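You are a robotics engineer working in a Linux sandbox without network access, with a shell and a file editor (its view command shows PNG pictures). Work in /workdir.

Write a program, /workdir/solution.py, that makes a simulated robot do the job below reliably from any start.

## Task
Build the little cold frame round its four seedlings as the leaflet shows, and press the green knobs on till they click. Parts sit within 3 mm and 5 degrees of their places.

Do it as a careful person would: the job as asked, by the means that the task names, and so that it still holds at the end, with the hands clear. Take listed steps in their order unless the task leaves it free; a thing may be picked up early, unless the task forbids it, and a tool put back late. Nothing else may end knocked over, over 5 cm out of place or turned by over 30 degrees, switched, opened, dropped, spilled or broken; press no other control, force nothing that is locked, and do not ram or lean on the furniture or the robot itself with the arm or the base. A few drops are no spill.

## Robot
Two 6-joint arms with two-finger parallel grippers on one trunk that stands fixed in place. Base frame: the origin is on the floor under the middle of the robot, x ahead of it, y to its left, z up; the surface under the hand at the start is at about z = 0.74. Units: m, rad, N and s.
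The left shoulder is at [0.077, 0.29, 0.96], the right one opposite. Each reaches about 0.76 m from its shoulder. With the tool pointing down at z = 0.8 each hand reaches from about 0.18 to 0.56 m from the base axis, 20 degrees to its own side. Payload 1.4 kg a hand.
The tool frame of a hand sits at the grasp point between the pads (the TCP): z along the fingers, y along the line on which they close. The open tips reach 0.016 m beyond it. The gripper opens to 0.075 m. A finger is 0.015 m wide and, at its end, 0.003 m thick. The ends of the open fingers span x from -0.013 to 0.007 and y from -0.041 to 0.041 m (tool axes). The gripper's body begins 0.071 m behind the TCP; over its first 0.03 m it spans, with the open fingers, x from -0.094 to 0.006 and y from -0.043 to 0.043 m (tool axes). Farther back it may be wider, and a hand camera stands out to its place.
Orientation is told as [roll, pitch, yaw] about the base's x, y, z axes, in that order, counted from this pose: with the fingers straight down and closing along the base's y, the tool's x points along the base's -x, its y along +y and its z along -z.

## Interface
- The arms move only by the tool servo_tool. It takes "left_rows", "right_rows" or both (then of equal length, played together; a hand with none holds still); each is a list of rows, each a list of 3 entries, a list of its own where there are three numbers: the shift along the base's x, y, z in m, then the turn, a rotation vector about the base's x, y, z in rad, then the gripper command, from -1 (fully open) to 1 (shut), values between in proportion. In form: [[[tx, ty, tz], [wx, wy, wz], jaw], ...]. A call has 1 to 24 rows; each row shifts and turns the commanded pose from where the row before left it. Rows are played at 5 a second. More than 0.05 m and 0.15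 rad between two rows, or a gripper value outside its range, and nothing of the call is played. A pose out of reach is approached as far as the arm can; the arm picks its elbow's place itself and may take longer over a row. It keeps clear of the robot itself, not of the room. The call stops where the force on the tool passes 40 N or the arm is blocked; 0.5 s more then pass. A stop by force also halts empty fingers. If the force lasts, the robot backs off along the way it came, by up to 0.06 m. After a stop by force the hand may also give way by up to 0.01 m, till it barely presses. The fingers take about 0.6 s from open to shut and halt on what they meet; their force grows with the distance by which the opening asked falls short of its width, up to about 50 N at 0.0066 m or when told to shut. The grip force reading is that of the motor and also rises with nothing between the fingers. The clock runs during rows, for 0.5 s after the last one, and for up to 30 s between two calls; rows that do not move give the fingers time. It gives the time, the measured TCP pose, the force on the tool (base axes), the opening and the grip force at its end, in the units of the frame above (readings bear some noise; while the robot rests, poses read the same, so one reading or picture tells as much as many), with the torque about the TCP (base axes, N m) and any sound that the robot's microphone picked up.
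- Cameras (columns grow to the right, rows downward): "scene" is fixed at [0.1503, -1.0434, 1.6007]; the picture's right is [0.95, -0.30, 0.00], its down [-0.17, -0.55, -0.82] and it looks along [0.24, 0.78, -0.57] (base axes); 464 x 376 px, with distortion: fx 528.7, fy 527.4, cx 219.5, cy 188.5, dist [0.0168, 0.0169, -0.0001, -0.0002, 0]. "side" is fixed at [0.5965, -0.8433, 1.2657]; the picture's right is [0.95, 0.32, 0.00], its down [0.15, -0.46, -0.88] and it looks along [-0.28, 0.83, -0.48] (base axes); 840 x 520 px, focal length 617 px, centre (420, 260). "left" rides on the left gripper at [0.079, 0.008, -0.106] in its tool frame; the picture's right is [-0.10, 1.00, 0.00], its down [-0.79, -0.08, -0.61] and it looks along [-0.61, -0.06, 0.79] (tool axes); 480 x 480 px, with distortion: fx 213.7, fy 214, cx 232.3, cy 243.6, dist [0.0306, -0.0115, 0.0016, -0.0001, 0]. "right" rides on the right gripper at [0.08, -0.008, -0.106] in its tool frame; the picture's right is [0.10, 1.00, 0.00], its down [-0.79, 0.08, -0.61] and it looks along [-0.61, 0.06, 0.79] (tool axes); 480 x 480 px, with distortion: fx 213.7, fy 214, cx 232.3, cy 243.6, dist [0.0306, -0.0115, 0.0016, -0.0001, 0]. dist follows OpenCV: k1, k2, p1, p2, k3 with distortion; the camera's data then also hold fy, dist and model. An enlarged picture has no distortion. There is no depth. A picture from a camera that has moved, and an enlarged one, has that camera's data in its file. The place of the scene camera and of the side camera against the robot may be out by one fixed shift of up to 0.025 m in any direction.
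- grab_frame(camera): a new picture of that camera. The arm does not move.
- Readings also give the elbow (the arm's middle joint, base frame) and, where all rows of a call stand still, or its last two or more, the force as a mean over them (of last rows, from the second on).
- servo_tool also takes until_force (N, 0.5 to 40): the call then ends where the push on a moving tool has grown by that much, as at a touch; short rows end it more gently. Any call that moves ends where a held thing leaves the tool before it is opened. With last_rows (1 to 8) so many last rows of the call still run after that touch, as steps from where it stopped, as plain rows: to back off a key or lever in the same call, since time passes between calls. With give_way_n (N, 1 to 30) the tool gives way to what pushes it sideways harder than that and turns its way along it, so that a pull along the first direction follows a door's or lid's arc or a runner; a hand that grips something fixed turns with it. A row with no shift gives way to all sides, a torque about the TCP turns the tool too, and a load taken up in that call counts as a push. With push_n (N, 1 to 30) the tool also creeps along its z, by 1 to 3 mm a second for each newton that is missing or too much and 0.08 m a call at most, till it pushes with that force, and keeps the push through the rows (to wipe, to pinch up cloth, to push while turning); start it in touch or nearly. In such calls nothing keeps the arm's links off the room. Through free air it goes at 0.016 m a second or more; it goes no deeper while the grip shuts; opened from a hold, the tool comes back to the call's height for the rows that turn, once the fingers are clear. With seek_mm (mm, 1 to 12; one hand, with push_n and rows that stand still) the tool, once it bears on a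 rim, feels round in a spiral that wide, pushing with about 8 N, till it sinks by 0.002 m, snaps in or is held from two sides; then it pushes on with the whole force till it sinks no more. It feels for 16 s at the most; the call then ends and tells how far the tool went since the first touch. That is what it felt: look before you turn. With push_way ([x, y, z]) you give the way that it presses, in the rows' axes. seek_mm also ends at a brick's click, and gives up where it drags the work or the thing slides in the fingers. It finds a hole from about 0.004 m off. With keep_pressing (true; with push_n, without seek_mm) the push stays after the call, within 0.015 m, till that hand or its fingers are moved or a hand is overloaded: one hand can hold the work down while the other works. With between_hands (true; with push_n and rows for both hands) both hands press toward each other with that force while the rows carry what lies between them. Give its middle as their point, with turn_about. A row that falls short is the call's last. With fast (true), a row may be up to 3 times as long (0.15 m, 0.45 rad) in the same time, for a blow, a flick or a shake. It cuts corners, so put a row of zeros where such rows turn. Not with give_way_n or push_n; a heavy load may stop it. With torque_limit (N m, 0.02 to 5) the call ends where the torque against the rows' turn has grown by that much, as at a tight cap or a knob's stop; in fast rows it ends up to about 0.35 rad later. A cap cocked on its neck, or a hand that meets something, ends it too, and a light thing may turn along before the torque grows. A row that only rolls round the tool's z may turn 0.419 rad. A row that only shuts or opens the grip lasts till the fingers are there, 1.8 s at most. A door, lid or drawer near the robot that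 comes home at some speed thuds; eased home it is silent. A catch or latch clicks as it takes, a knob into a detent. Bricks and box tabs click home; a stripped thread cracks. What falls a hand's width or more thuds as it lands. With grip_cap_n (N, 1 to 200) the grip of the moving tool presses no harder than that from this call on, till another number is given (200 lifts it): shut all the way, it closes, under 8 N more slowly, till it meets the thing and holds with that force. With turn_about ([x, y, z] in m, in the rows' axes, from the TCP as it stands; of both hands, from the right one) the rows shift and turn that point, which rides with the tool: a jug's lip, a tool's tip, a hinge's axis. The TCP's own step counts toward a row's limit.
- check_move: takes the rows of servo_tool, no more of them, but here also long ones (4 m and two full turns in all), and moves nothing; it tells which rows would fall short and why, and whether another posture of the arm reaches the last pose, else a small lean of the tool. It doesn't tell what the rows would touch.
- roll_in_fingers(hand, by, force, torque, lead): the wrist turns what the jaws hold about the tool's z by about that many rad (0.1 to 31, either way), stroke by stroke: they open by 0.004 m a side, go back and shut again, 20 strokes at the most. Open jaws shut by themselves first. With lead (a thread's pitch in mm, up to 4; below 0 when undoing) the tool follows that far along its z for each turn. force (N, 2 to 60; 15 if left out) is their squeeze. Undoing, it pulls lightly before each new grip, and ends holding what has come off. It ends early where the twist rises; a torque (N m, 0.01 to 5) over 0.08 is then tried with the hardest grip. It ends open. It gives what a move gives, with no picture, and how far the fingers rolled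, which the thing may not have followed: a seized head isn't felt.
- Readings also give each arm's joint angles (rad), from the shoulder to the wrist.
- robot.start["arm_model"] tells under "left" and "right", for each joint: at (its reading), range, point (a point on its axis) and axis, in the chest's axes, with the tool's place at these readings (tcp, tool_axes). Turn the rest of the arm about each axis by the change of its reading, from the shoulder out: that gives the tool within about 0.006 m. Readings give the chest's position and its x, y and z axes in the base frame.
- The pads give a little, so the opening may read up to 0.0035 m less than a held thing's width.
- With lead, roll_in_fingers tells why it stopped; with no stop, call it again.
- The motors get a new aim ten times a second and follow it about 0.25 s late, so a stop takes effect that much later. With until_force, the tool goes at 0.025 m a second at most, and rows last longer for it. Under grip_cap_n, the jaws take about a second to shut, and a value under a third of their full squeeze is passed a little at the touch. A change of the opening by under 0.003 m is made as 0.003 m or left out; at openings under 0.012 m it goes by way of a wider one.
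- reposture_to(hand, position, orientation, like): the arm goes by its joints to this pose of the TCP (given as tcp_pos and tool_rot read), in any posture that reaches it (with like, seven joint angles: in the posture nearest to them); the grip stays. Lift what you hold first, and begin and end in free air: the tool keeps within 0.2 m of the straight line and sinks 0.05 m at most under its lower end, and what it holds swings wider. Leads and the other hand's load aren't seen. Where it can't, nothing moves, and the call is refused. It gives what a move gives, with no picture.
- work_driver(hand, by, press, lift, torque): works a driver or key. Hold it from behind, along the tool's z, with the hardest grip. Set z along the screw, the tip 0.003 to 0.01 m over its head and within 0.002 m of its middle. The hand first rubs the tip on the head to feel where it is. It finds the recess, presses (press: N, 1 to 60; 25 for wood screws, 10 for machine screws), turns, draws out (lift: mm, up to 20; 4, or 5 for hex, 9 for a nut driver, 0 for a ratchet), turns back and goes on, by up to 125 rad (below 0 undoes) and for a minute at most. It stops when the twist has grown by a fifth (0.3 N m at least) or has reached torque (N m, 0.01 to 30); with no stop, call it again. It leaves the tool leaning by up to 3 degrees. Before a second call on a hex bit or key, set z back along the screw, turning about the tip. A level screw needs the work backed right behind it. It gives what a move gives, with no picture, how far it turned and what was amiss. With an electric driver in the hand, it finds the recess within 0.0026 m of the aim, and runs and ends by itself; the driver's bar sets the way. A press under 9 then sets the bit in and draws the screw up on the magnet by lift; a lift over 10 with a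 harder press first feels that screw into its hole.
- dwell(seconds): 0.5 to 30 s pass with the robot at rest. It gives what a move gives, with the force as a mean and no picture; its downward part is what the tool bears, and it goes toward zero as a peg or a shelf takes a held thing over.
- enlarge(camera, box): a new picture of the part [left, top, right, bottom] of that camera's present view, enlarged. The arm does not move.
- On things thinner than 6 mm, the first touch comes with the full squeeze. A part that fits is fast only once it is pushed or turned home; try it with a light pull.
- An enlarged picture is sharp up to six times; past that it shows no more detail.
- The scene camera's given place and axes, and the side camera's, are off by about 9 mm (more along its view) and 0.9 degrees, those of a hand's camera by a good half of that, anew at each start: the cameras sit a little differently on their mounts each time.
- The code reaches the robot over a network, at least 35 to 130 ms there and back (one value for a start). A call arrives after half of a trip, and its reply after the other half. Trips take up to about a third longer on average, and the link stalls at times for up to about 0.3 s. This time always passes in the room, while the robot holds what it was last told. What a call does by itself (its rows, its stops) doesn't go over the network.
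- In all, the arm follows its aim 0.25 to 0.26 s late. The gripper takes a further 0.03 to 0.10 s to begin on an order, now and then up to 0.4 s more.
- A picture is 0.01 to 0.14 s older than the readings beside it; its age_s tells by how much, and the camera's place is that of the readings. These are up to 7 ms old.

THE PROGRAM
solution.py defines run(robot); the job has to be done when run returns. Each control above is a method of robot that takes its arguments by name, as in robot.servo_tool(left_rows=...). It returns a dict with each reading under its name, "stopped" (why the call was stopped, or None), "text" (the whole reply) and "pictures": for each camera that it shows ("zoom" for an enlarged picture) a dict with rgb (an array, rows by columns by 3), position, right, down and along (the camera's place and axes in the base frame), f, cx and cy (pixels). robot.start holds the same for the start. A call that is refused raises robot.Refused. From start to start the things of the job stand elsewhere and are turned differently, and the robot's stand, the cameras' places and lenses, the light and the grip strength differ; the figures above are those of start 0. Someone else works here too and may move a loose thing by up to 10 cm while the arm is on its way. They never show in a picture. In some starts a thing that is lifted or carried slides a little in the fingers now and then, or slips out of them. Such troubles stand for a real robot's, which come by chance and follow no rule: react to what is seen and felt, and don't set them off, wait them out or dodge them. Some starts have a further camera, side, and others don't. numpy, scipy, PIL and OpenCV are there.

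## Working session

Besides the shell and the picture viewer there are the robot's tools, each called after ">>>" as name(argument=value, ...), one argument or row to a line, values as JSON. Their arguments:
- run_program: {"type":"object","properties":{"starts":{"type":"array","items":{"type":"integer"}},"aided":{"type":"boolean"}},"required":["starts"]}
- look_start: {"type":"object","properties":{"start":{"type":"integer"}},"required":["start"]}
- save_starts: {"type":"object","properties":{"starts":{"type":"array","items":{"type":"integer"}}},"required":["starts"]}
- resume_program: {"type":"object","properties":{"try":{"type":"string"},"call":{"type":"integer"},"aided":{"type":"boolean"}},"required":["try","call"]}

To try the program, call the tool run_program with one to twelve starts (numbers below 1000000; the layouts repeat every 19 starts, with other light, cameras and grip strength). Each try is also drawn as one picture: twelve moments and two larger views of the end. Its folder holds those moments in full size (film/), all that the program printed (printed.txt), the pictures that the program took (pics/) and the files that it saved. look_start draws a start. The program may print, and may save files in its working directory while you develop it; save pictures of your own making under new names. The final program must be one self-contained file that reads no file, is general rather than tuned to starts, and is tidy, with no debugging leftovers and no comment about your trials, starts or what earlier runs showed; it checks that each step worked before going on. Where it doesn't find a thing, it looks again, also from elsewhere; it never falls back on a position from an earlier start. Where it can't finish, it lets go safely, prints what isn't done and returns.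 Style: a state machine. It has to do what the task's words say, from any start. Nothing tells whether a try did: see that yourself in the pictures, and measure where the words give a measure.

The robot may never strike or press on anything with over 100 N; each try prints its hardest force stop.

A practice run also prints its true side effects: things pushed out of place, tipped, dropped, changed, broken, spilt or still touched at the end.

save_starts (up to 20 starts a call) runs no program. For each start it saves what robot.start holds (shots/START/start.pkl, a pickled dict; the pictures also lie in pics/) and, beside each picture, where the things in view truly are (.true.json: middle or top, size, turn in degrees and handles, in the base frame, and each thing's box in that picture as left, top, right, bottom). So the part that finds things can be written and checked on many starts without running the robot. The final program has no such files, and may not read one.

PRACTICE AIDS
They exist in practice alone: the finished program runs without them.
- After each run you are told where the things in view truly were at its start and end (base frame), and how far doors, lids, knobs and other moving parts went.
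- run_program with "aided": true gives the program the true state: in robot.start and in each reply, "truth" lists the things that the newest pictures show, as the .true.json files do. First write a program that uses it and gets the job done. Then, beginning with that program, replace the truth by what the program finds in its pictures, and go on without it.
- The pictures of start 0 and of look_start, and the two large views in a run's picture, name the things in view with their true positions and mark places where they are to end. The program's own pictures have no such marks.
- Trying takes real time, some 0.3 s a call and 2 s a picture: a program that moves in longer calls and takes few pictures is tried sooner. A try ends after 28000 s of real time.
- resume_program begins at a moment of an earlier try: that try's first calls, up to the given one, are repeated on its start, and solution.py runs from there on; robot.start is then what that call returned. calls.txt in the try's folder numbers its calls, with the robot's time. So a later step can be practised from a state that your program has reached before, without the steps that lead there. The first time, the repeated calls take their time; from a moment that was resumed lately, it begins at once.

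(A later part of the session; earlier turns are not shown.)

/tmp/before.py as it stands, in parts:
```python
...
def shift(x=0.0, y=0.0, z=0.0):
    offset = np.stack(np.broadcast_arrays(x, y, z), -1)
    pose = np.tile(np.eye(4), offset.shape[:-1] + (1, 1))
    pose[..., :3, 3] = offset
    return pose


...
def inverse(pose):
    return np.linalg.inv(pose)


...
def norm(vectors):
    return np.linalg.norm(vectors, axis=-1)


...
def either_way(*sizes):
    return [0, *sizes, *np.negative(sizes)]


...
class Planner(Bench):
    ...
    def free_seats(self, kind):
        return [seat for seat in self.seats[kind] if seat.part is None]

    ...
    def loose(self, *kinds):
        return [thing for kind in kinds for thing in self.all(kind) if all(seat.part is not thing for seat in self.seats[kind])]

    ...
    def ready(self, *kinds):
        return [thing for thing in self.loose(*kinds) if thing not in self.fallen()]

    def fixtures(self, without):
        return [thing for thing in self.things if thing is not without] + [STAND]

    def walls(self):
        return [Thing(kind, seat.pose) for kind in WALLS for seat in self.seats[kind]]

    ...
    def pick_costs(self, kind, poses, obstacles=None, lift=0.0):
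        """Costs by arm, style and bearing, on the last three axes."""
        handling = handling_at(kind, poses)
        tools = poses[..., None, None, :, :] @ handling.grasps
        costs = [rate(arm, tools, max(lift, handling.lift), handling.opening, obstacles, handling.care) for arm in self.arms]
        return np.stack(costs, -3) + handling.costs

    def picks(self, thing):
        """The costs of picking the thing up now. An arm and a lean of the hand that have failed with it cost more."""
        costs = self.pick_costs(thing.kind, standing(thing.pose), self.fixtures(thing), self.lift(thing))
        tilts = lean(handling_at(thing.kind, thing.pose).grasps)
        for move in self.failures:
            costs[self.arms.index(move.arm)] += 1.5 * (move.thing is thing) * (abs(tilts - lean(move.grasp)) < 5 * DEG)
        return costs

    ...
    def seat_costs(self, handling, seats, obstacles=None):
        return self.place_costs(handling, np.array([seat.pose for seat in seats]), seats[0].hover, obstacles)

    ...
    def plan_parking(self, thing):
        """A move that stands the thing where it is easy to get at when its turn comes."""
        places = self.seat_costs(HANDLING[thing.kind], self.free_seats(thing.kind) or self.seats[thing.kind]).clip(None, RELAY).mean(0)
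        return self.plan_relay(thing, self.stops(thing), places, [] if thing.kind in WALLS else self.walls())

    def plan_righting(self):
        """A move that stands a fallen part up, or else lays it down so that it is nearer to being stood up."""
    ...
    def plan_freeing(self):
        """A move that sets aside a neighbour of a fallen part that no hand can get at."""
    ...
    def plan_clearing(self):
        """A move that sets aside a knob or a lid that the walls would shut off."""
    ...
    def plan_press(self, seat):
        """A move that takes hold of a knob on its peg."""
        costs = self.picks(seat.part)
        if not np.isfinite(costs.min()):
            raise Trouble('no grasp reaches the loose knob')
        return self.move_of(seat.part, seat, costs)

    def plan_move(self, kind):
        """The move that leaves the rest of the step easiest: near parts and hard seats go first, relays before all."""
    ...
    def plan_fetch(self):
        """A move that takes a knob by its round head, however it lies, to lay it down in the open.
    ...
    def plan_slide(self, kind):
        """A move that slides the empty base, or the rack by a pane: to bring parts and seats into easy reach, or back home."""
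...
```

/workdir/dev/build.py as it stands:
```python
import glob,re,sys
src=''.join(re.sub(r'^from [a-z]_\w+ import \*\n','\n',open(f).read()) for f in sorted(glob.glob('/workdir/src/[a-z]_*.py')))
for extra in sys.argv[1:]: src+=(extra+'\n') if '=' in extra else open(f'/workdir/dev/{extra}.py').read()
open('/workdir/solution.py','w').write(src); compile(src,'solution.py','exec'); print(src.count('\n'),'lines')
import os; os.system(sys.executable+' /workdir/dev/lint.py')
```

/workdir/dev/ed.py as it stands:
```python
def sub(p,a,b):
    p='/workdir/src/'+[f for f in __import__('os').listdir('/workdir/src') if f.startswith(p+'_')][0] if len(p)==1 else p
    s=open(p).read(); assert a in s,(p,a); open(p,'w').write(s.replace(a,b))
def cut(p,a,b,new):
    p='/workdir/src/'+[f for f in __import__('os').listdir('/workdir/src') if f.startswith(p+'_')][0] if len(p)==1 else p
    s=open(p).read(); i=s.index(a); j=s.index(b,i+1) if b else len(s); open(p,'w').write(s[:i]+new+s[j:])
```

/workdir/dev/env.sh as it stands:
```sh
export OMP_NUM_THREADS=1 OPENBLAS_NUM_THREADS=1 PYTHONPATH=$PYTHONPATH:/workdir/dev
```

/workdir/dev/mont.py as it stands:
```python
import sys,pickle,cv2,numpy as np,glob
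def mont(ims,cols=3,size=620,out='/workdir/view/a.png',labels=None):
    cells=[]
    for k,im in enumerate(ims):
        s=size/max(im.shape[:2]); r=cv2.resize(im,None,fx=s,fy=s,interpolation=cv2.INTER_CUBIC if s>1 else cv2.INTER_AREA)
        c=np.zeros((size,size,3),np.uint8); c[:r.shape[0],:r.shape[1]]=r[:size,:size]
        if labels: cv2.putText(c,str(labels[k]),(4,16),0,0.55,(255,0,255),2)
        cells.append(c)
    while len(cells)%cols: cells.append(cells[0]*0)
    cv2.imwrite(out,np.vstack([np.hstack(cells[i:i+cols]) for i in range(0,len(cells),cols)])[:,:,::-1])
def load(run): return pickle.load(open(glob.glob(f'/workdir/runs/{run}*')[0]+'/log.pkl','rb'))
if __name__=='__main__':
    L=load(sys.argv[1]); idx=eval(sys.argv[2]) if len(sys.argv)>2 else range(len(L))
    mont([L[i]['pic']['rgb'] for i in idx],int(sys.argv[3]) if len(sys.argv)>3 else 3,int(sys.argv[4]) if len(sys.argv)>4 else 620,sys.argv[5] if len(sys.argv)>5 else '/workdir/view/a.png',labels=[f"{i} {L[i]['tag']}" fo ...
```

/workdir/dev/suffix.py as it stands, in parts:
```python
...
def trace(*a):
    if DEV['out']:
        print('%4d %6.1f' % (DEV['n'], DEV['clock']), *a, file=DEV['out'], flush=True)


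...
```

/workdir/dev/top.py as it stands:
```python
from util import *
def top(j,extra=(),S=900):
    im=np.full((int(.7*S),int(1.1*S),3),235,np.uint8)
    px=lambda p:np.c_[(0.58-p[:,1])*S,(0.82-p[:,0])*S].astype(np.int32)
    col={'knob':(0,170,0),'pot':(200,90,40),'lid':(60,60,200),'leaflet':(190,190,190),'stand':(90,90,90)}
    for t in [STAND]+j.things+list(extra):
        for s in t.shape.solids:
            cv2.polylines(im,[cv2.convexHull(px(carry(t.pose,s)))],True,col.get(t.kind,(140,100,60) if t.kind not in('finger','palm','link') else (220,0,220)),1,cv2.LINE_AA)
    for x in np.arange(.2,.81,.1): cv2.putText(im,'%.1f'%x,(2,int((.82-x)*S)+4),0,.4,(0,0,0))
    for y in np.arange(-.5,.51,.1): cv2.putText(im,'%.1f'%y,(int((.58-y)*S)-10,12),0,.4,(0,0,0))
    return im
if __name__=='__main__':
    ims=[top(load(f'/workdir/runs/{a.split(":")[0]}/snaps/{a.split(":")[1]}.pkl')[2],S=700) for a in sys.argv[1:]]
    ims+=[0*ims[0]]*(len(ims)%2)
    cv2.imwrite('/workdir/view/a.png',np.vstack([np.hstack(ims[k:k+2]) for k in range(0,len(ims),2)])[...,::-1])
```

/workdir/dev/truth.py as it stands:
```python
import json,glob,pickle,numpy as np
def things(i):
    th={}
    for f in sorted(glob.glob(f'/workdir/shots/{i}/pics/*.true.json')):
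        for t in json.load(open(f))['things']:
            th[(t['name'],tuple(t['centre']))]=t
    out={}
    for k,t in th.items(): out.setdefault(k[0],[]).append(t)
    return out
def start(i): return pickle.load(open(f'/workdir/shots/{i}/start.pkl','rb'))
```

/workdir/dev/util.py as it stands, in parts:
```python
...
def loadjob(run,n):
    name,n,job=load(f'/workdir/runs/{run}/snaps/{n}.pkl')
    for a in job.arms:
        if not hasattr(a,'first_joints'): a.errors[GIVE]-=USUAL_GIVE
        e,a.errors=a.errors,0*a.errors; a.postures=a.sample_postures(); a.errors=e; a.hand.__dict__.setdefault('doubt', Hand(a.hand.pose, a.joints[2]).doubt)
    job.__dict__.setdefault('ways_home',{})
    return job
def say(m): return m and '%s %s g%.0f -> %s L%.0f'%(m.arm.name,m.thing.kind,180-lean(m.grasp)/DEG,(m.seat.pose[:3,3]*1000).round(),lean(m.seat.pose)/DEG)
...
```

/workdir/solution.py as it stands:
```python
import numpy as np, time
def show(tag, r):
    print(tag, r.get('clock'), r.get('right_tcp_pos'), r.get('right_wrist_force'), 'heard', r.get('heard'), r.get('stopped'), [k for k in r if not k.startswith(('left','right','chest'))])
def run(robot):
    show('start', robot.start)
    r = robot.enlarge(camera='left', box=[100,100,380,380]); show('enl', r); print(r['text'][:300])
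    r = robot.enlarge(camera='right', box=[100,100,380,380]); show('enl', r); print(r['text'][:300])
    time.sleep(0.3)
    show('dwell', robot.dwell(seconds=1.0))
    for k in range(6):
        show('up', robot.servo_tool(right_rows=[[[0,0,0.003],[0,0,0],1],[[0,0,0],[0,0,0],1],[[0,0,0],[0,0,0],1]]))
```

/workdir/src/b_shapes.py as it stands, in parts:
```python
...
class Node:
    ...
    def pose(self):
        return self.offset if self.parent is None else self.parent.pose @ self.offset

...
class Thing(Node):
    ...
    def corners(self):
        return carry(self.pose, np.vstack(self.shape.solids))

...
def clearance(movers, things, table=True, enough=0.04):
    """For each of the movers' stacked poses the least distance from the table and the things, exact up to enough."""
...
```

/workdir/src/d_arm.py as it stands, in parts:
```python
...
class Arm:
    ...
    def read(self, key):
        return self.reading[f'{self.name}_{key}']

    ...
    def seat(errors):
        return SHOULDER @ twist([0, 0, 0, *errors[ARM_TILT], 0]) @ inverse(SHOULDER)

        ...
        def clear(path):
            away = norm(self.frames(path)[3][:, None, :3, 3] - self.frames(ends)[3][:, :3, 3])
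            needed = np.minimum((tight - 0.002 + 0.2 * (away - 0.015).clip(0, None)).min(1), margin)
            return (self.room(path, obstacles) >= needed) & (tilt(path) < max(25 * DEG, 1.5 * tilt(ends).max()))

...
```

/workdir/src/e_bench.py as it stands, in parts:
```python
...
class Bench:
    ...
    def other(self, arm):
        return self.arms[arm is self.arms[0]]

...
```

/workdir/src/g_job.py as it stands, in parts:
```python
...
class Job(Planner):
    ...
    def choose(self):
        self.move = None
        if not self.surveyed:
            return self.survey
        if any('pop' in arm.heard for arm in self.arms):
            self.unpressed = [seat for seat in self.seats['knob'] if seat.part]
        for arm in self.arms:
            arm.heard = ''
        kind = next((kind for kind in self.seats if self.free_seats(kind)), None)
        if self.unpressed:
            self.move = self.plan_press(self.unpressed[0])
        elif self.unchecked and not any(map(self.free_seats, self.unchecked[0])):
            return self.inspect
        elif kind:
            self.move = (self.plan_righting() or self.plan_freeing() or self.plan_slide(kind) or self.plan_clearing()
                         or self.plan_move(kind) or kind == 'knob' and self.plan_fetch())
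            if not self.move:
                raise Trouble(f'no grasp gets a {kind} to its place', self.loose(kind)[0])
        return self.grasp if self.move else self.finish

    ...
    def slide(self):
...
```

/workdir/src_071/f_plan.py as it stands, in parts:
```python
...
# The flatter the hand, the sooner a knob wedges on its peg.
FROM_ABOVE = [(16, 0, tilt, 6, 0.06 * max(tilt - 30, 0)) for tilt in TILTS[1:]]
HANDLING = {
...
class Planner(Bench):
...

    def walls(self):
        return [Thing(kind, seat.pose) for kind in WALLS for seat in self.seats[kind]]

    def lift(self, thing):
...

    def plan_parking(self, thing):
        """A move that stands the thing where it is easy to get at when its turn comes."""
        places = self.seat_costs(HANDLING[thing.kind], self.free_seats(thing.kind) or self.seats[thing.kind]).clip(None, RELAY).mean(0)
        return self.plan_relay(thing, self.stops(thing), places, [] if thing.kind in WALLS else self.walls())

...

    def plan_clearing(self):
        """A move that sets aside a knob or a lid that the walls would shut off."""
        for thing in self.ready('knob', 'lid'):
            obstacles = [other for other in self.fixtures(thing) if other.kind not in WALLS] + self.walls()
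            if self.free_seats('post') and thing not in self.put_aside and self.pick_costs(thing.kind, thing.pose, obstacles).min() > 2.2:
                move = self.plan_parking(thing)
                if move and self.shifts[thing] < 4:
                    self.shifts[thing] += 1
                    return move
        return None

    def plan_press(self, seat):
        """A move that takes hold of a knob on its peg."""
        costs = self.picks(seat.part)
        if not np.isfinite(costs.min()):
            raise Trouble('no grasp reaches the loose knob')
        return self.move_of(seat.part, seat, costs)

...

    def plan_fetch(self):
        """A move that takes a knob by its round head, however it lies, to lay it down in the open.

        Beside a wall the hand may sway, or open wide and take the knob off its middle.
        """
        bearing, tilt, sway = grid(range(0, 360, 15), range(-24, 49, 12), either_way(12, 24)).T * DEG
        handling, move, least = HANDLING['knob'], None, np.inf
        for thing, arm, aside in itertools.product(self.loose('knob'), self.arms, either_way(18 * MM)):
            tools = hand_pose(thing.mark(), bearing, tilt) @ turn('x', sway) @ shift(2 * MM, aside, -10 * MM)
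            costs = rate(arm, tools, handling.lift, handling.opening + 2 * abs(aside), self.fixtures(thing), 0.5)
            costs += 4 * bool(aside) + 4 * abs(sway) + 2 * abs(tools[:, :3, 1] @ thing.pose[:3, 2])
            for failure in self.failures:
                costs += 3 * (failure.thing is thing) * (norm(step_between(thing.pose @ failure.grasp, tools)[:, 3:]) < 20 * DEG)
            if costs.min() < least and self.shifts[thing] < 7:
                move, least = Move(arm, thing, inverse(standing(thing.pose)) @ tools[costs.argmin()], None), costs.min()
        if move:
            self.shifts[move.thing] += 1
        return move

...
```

View /workdir/runs/074_start209/film.png

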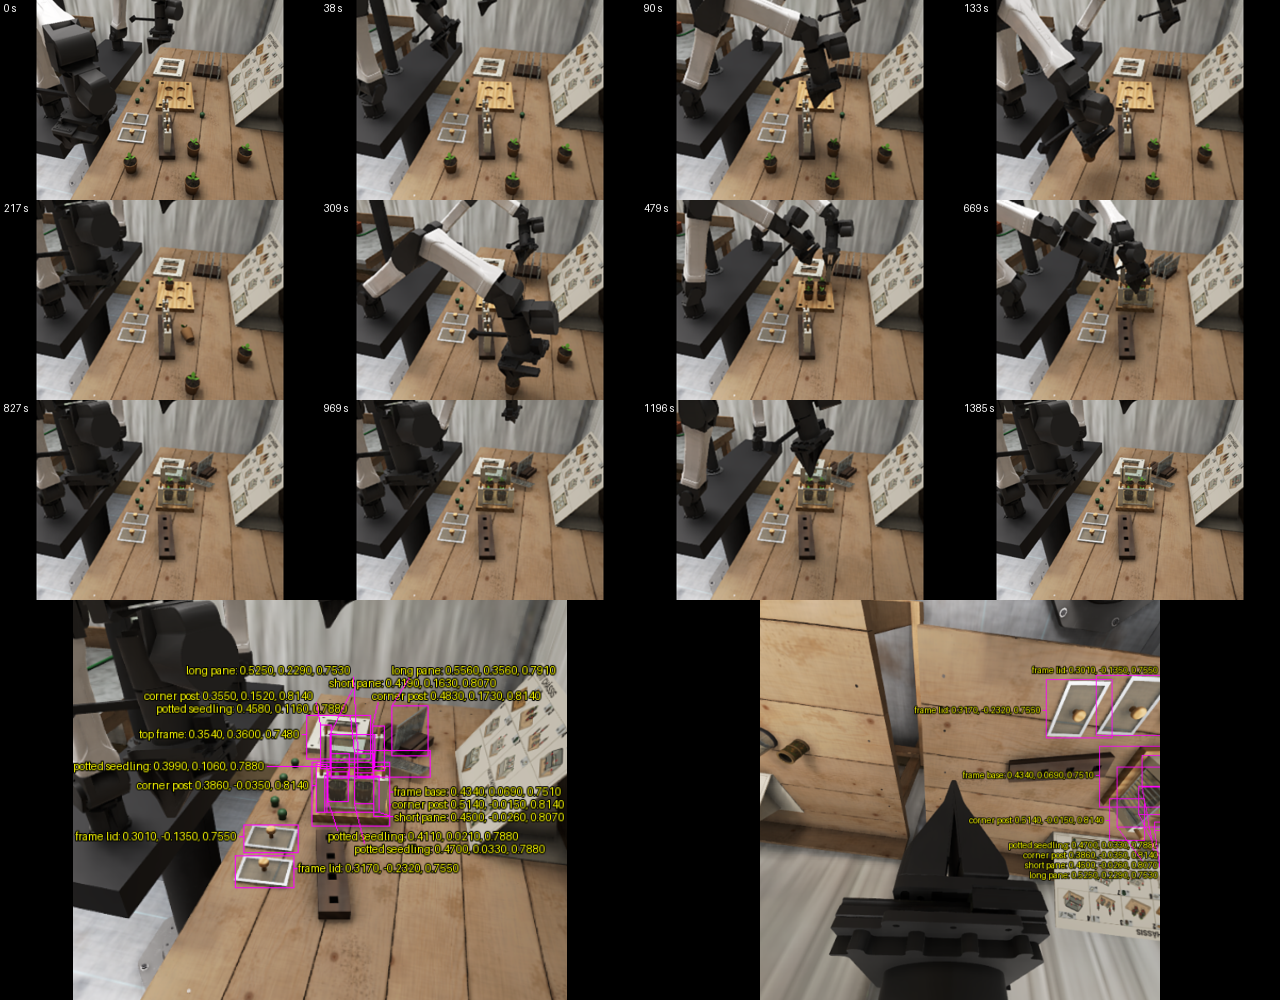

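```bash
cd /workdir/dev; . ./env.sh; grep -n "spot knob\|STATE grasp" ../runs/074_start241/trace.txt | sed -E 's/ +/ /g' | cut -c1-120 | head -6; ls ../runs/074_start241/snaps | sort -n | head -12 | tr '\n' ' '; cat > k2.py <<'E'
from util import *
from top import top
import sys
run='074_start241'
n=int([l.split()[0] for l in open(f'../runs/{run}/trace.txt') if 'STATE grasp' in l and 'pot' in l][0])
j=loadjob(run,n)
for k in j.all('knob'):
    obstacles = [o for o in j.fixtures(k) if o.kind not in WALLS] + j.walls()
    print((k.pose[:2,3]*1000).round(), 'now',j.picks(k).min((1,2)),'walls',j.pick_costs('knob',k.pose,obstacles).min((1,2)))
j2=loadjob(run,828); k=j2.move.thing
print(k.pose[:3,3], j2.picks(k).min((1,2)), j2.seat_costs(HANDLING['knob'],j2.free_seats('knob'),j2.fixtures(k))[0].min((1,2)))
p=j2.picks(k); print([(a,TILTS[1:][s],b*15,round(p[a,s,b],1)) for a,s,b in np.argwhere(np.isfinite(p)).tolist()])
cv2.imwrite('../view/a.png',np.hstack([top(j,S=700),top(j2,S=700)])[...,::-1])
E
python k2.py
```

```text
16: 58 80.8 spot knob [[335.0, 82.0], [329.0, 215.0], [501.0, -187.0], [572.0, 251.0]]
30: 62 87.8 STATE grasp left base [488.29 71.96 762. ] to [447. 63. 762.] tilt 20
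45: 77 107.0 STATE grasp right pot [ 413.57 -394.74 740. ] to [490. 41. 752.] tilt 30
80: 113 149.8 STATE grasp right pot [500.42 -93.32 740. ] to [401. 94. 752.] tilt 30
124: 157 194.5 STATE grasp right pot [ 514.12 -329.96 740. ] to [435. 17. 752.] tilt 20
159: 191 230.1 STATE grasp left pot [641.63 121.84 740. ] to [455. 119. 752.] tilt 40
0.pkl 40.pkl 62.pkl 73.pkl 77.pkl 86.pkl 91.pkl 109.pkl 111.pkl 113.pkl 127.pkl 131.pkl [335.  82.] now [inf inf] walls [inf inf]
[329. 215.] now [0.51 0.88] walls [0.72 1.6 ]
[ 501. -187.] now [ inf 0.56] walls [ inf 0.54]
[572. 251.] now [1.88  inf] walls [0.61  inf]
[0.34 0.08 0.74] [inf inf] [0.58 0.51]
[]
```

View /workdir/view/a.png

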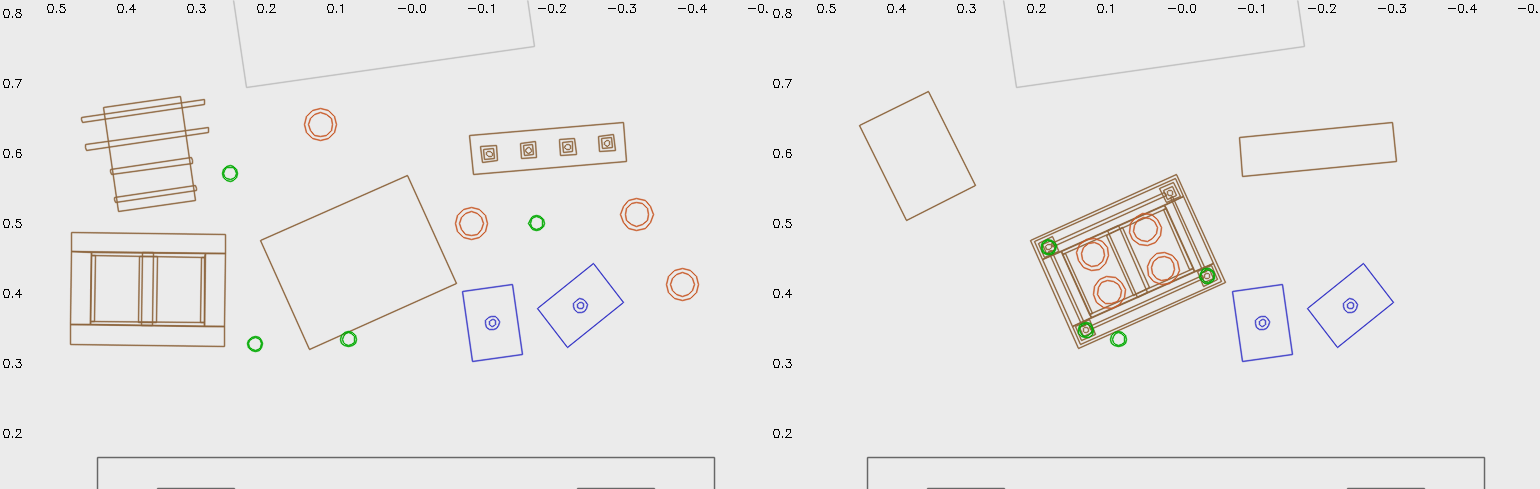

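```bash
cd /workdir/dev; . ./env.sh; rm -rf ../runs/074_start{210,213,222,241}/{pics,fits,film}; cp -r ../src ../src_074; python - <<'E'
from ed import *
sub('f',"""    def walls(self):
        return [Thing(kind, seat.pose) for kind in WALLS for seat in self.seats[kind]]
""","""    def walls(self, slide=None):
        \"\"\"What is going to stand on the base, and the base itself, after the slide if that is one of the base.\"\"\"
        moved = slide.seat.pose @ inverse(self.base.pose) if slide and slide.thing is self.base else np.eye(4)
        return [Thing('base', moved @ self.base.pose)] + [Thing(kind, moved @ seat.pose) for kind in WALLS for seat in self.seats[kind]]
""")
sub('f',"def plan_parking(self, thing):","def plan_parking(self, thing, slide=None):")
sub('f',"[] if thing.kind in WALLS else self.walls())","[] if thing.kind in WALLS else self.walls(slide))")
cut('f',"    def plan_clearing(self):","    def plan_press(","""    def plan_clearing(self, slide):
        \"\"\"A move that sets aside a knob or a lid that the walls would shut off.\"\"\"
        for thing in self.ready('knob', 'lid'):
            if self.free_seats('post') and thing not in self.put_aside and self.shifts[thing] < 4:
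                obstacles = [other for other in self.fixtures(thing) if other.kind not in ('base', *WALLS)] + self.walls(slide)
                cost = self.pick_costs(thing.kind, thing.pose, obstacles).min()
                move = cost > 2.2 and self.plan_parking(thing, slide) or np.isinf(cost) and self.plan_fetch([thing])
                if move:
                    self.shifts[thing] += 1
                    return move
        return None

""")
sub('f',"def plan_fetch(self):","def plan_fetch(self, things):")
sub('f',"""A move that takes a knob by its round head, however it lies,""","""A move that takes a knob among the things by its round head, however it lies,""")
sub('f',"""        for thing, arm, aside in itertools.product(self.loose('knob'), self.arms, either_way(18 * MM)):""",
"""        for thing, arm, aside in itertools.product([thing for thing in things if thing.kind == 'knob'], self.arms, either_way(18 * MM)):""")
sub('f',"FROM_ABOVE = [(16, 0, tilt, 6, 0.06 * max(tilt - 30, 0)) for tilt in TILTS[1:]]","FROM_ABOVE = [(16, 0, tilt, 6, 0.06 * max(tilt - 30, -tilt, 0)) for tilt in TILTS]")
sub('g',"""            self.move = (self.plan_righting() or self.plan_freeing() or self.plan_slide(kind) or self.plan_clearing()
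                         or self.plan_move(kind) or kind == 'knob' and self.plan_fetch())
""","""            self.move = (self.plan_righting() or self.plan_freeing() or self.plan_clearing(slide := self.plan_slide(kind)) or slide
                         or self.plan_move(kind) or self.plan_fetch(self.loose(kind)))
""")
E
cat a3.py; cat > k2.py <<'E'
from util import *
for run,n in (('074_start211',105),('074_start241',62)):
    j=loadjob(run,n); j.shifts.clear(); j.choose(); m=j.move
    print(run,m.thing.pose[:2,3],m.seat and say(m))
    if n==105:
        k=min(j.all('knob'),key=lambda t:norm(t.pose[:2,3]-(.212,.08))); print(j.picks(k).min((1,2)),say(j.plan_parking(k)))
for kind in ('knob','pot','lid'):
  for x in (.18,.19,.2,.21,.22,.23):
    print(kind,x,*[ '%.1f'%j.pick_costs(kind,shift(x,y,TABLE),[STAND]).min() for y in np.arange(-.0,.5,.06)])
E
python k2.py
```

```text
from util import *
import sys
# offline plan of the whole job from the survey of a real run
for run in sys.argv[1:]:
    np.random.seed(0)
    fs=sorted(glob.glob(f'/workdir/runs/{run}/snaps/*.pkl'),key=lambda p:int(os.path.basename(p)[:-4]))
    name,n,b=next(x for x in map(load,fs) if x[0]=='grasp'); fresh=Job(type('R',(),dict(start=truth.start(0))))
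    for k,v in vars(fresh).items(): b.__dict__.setdefault(k,v)
    b.lay_out_seats(); b.shifts.clear(); out=[]; t0=time.time(); last=None
    for _ in range(40):
        kind=next((k for k in b.seats if b.free_seats(k)),None)
        if not kind: break
        if kind!=last: out.append('|'+kind[:4]); last=kind
        try:
            m=b.plan_slide(kind)
            if m and not isinstance(m.seat,Seat):
                t=m.thing.parent or m.thing; st=step_between(t.pose,m.seat.pose); b.shifts[t]+=1; home=b.home(t)
                out.append('[%s %.0f %.0f %.0f]'%(t.kind[:4],st[0]*1e3,st[1]*1e3,st[5]/DEG)); L=norm(st[:3]); tr=.1*L if t.kind=='base' else min(L,.013 if abs(st[5])<.02 else np.random.uniform(0,.011)); t.offset=stepped(t.pose,np.r_[st[:3]*(1-tr/(L+1e-9)),st[3:5],st[5]-np.clip(st[5],-.03,.03)])@shift(np.random.normal(0,.004)*(t.kind!='base')); b.ways_home[t]=inverse(t.pose)@home; continue
            m=m or b.plan_clearing() or b.plan_move(kind)
        except Trouble as e: out.append('FAIL '+str(e)); Saver(open('/tmp/fail.pkl','wb')).dump(b); break
        H=HANDLING[m.thing.kind]; tool=standing(m.thing.pose)@m.grasp
        c=rate(m.arm,tool[None],H.lift,H.width+.016,b.fixtures(m.thing))[0]
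        angles=np.array(H.turns)*2*np.pi/H.grasps.shape[1]; cs=rate(m.arm,m.seat.pose@turn('z',angles)@m.grasp,m.seat.hover,H.width+.006,b.fixtures(m.thing))
        final=m.seat in b.seats[kind]
        out.append('%s%s%.0f%s'%('' if final else 'RELAY' if m.thing.kind==kind else 'CLEAR',m.arm.name[0],180-lean(tool)/DEG,':%.1f/%.1f'%(c,cs.min()) if max(c,cs.min())>2 else ''))
        m.thing.parent,m.thing.offset=m.seat.parent,m.seat.offset
        if final: m.seat.part=m.thing
    print(run[4:],b.stray(b.all('pane rack')[0],b.all('pane rack')[0].pose),' '.join(out),'%.0fs'%(time.time()-t0),flush=True)
074_start211 [0.21 0.08] right knob g15 -> [510.  -0. 740.] L0
[5.   3.55] right knob g15 -> [510.  -0. 740.] L0
074_start241 [0.34 0.08] left knob g0 -> [330. -30. 740.] L0
knob 0.18 4.0 4.0 4.0 4.0 inf inf inf 4.0 1.8
knob 0.19 3.5 3.5 3.5 3.5 inf inf inf 3.5 1.4
knob 0.2 3.5 3.5 3.5 3.5 3.5 3.5 3.5 3.5 1.0
knob 0.21 3.5 3.5 3.5 3.5 3.5 3.5 3.5 3.5 0.7
knob 0.22 3.2 3.5 2.4 2.2 2.3 2.4 2.4 1.9 0.5
knob 0.23 1.3 1.3 1.3 1.4 1.4 1.5 1.4 1.4 0.5
pot 0.18 inf inf inf inf inf inf inf inf 1.2
pot 0.19 1.6 1.6 1.6 1.6 14.7 14.8 inf 1.6 1.2
pot 0.2 1.4 1.4 1.4 1.5 2.2 5.3 5.3 1.5 0.8
pot 0.21 1.4 1.4 1.4 1.4 1.9 3.3 1.9 1.4 0.5
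pot 0.22 1.4 1.4 1.4 1.4 1.5 1.7 1.5 1.4 0.3
pot 0.23 0.9 0.9 1.0 1.0 1.1 1.1 1.1 0.8 0.3
lid 0.18 inf inf inf inf inf inf inf inf 1.6
lid 0.19 inf inf inf inf inf inf inf inf 1.2
lid 0.2 3.2 3.3 3.2 3.3 inf inf inf inf 0.8
lid 0.21 2.7 2.6 2.5 2.5 3.2 inf inf inf 0.5
lid 0.22 1.9 2.2 1.8 1.9 2.0 1.9 1.9 1.6 0.3
lid 0.23 0.9 0.9 1.0 1.0 1.1 1.1 1.1 1.0 0.3
```

```bash
cd /workdir/dev; . ./env.sh; python - <<'E'
s=open('a3.py').read()
s=s.replace("""            m=b.plan_slide(kind)
            if m and not isinstance(m.seat,Seat):""","""            m=b.plan_slide(kind); m=b.plan_clearing(m) or m
            if m and m.seat is None: out.append('FETCH'); break
            if m and not isinstance(m.seat,Seat):""").replace("m=m or b.plan_clearing() or b.plan_move(kind)","m=m or b.plan_move(kind)")
s=s.replace("        H=HANDLING[m.thing.kind];","""        if os.environ.get('MC') and m.thing.parent is None:
            t=m.thing; o=t.offset; k=0
            for _ in range(40):
                a,r=np.random.uniform(0,6.28),np.random.uniform(.03,.1); t.offset=shift(r*np.cos(a),r*np.sin(a))@o
                if clearance([t],b.fixtures(t),table=False)[0]<.005 or t.corners()[:,0].min()<.185 or abs(t.corners()[:,1]).max()>.58: continue
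                sh=b.shifts.copy(); ok='ok' if np.isfinite(b.picks(t).min()) else 'fetch' if b.plan_fetch([t]) else 'far' if np.isinf(b.pick_costs(t.kind,t.pose).min()) else 'shut'; b.shifts=sh
                print(run,t.kind,ok,*(t.pose[:2,3]*1000).round(),file=open('/tmp/mc.txt','a')); k+=1
                if k==6: break
            t.offset=o
        H=HANDLING[m.thing.kind];""")
open('a3.py','w').write(s)
E
rm -f /tmp/mc.txt; R=$(cd ../runs; ls -d 065_start16[3-9] 066_start1[78]* | tr '\n' ' '); echo $R | wc -w; set -- $R; (MC=1 python a3.py ${@:1:10} > /tmp/o1 2>&1 &  MC=1 python a3.py ${@:11} > /tmp/o2 2>&1; wait); cat /tmp/o1 /tmp/o2 | cut -c1-330; awk '{print $2,$3}' /tmp/mc.txt | sort | uniq -c; grep shut /tmp/mc.txt
```

```text
19
start163 [0.06 0.86] |pot r30 r20 l20 r60 |post l40 r40 r30 r20 |shor [pane 0 0 -25] l30 l20 |long l20 l20 |fram l20 |knob l20 l0 l20 l30 |lid l20 r30 17s
start164 [0.18 0.86] |pot CLEARl0 CLEARl20 [base -14 -1 9] r20 r30 r20 r40 |post l40 r0 r30 r30 |shor [pane 0 0 -25] l40 l20 |long l40 l30 |fram l20 |knob l30 l0 l40 l0 |lid r30 r20 27s
start165 [0.87 0.67] |pot CLEARr20 [base -42 -14 0] r30 l30 r20 l40 |post RELAYr40 r20 RELAYr50 l40 r60 r30 |shor [pane 0 0 52] l30 l20 |long l40 [pane -32 -28 -34] l30 |fram l20 |knob l0 r30 r20 l30 |lid l20 r20 23s
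start166 [0.06 0.86] |pot l40 r30 r50 l30 |post l50 l30 l40 r30 |shor [pane 0 0 -25] l20 l20 |long l30 l20 |fram l20 |knob l20 l0 l0 r20 |lid l20 l20 21s
start167 [0.39 0.86] |pot CLEARl0 r66:inf/1.0 r40 l40 r30 |post r50 l50 r40 r20 |shor [pane -28 2 -25] l20 l20 |long l30 l20 |fram l20 |knob l20 l20 l20 l0 |lid l20 l20 26s
start168 [0. 0.] |pot CLEARl0 CLEARl0 r30 r20 r20 r20 |post r50 r40 r10 r20 |shor l40 l20 |long l30 l10 |fram l0 |knob r30 l20 r20 l20 |lid r30 r20 25s
start169 [0.17 0.86] |pot CLEARl0 CLEARr0 CLEARl30 [base -41 -18 9] r30 r30 l50 r20 |post RELAYr40 r20 RELAYr40 l40 r50 r30 |shor [pane 0 0 25] l40 l20 |long l40 l30 |fram l20 |knob r30 l0 l20 r20 |lid r30 r40 38s
start170 [0.03 0.86] |pot CLEARl0 l40 l30 r30 r50 |post r50 RELAYr20 l10 l40 r30 |shor [pane 0 0 -25] l20 l20 |long l30 l20 |fram l10 |knob l20 l20 l30 l30 |lid l20 r40 24s
start171 [0.7  0.86] |pot CLEARr30 r20 r40 r20 r50 |post l30 r30 r30 r20 |shor [pane -41 10 -25] l30 l20 |long l30 l20 |fram l20 |knob r30 l20 r20 l20 |lid l20 r20 27s
start172 [0. 0.] |pot CLEARl20 CLEARl30 l40 r30 r40 r50 |post r50 l40 r20:2.5/0.2 RELAYr30 r50 |shor l20 l20 |long l40:3.0/3.0 l20 |fram l10 |knob l30 l20 l20 l20 |lid l20 l20 22s
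start173 [0. 0.] |pot CLEARl20 CLEARr20 r20 r20 r30 r50 |post r30 r10 r10 r10 |shor l20 l20 |long l20 l10 |fram l0:2.3/0.3 |knob l0 r30 l20 l20 |lid r20 r20 28s
start174 [0.03 0.86] |pot l20 l20 l30 r40 |post r30 l40 l30 l30 |shor [pane 0 0 -25] l20 l20 |long l10:0.6/2.0 l30 |fram l20 |knob l20 l20 l0 l20 |lid l20 l20 15s
start175 [0.06 0.86] |pot CLEARr0 CLEARl20 [base -39 21 -0] r20 r20 r40 r30 |post r40 r10 r20 r30 |shor [pane 0 0 25] RELAYl20 r50 l20 |long l40 l30 |fram l30 |knob l40 r30 l20 r30 |lid r30 r20 27s
start176 [0. 0.] |pot CLEARr0 CLEARr0 CLEARr30 CLEARl40 [base -42 14 -0] l20 r20 r30 r30 |post r40 r10 r10 r20 |shor l40 l20 |long l30 l20 |fram l10 |knob r20 l20 r20 r20 |lid r20 r20 39s
start177 [0. 0.] |pot CLEARr0 l0 r20 r20 r20 |post r50 r20 r20 r20 |shor l40 l20 |long l30 l10 |fram l0:2.1/0.6 |knob l40 r20 r20 l0 |lid r20 r20 21s
start178 [0. 0.] |pot l40 r20 r20 r40 |post r40 r10 r10 r20 |shor l20 l20 |long l20 l10 |fram l0 |knob l30 l30 r30 l20 |lid r20 r20 20s
start179 [0.03 0.57] |pot CLEARl20 r40 r30 l20 r40 |post r50 RELAYr20 l10 l40 r20 |shor [pane 0 0 -17] l20 l20 |long l40:0.4/2.1 l30 |fram l20 |knob l20 l20 l20 l0 |lid l20 l30 25s
start180 [0.08 0.57] |pot CLEARl0 r40 r50 l40 r60 |post r50 RELAYr30 l20 r40 r20 |shor [pane 0 0 -17] l20 l20 |long RELAYl30 l30 l10 |fram l20 |knob l30 l20 l20 r20 |lid l30 l20 20s
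start181 [0.78 0.86] |pot CLEARl0 CLEARl30 [base -15 -13 9] r40 l30 r30 r30 |post r50 RELAYr40 l10 r40 l40 |shor [pane -42 3 -25] l20 l20 |long l40 l20 |fram l20 |knob l30 l20 l0 l20 |lid l20 l30 29s
    100 frame ok
     26 knob fetch
    584 knob ok
      2 knob shut
    228 lid ok
      4 pot far
    452 pot ok
066_start176 knob shut 609.0 -61.0
066_start178 knob shut 458.0 35.0
```

```bash
cd /workdir/dev; . ./env.sh; rm -rf ../runs/074_start{209,211}/{pics,fits,film}; python - <<'E'
from ed import *
cut('f',"    def plan_clearing(self, slide):","    def plan_press(","""    def plan_clearing(self, slide):
        \"\"\"A move that sets aside a knob or a lid that the walls would make hard to get at; a second time, only one that they would shut off.\"\"\"
        for thing in self.ready('knob', 'lid'):
            if self.free_seats('post') and self.shifts[thing] < 4:
                obstacles = [other for other in self.fixtures(thing) if other.kind not in ('base', *WALLS)] + self.walls(slide)
                cost = self.pick_costs(thing.kind, thing.pose, obstacles).min()
                move = cost > (RELAY if thing in self.put_aside else 2.2) and self.plan_parking(thing, slide)
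                self.shifts[thing] += bool(move)
                if move := move or np.isinf(cost) and self.plan_fetch([thing]):
                    return move
        return None

""")
E
python build.py suffix
```

```text
lint ok
2648 lines
```

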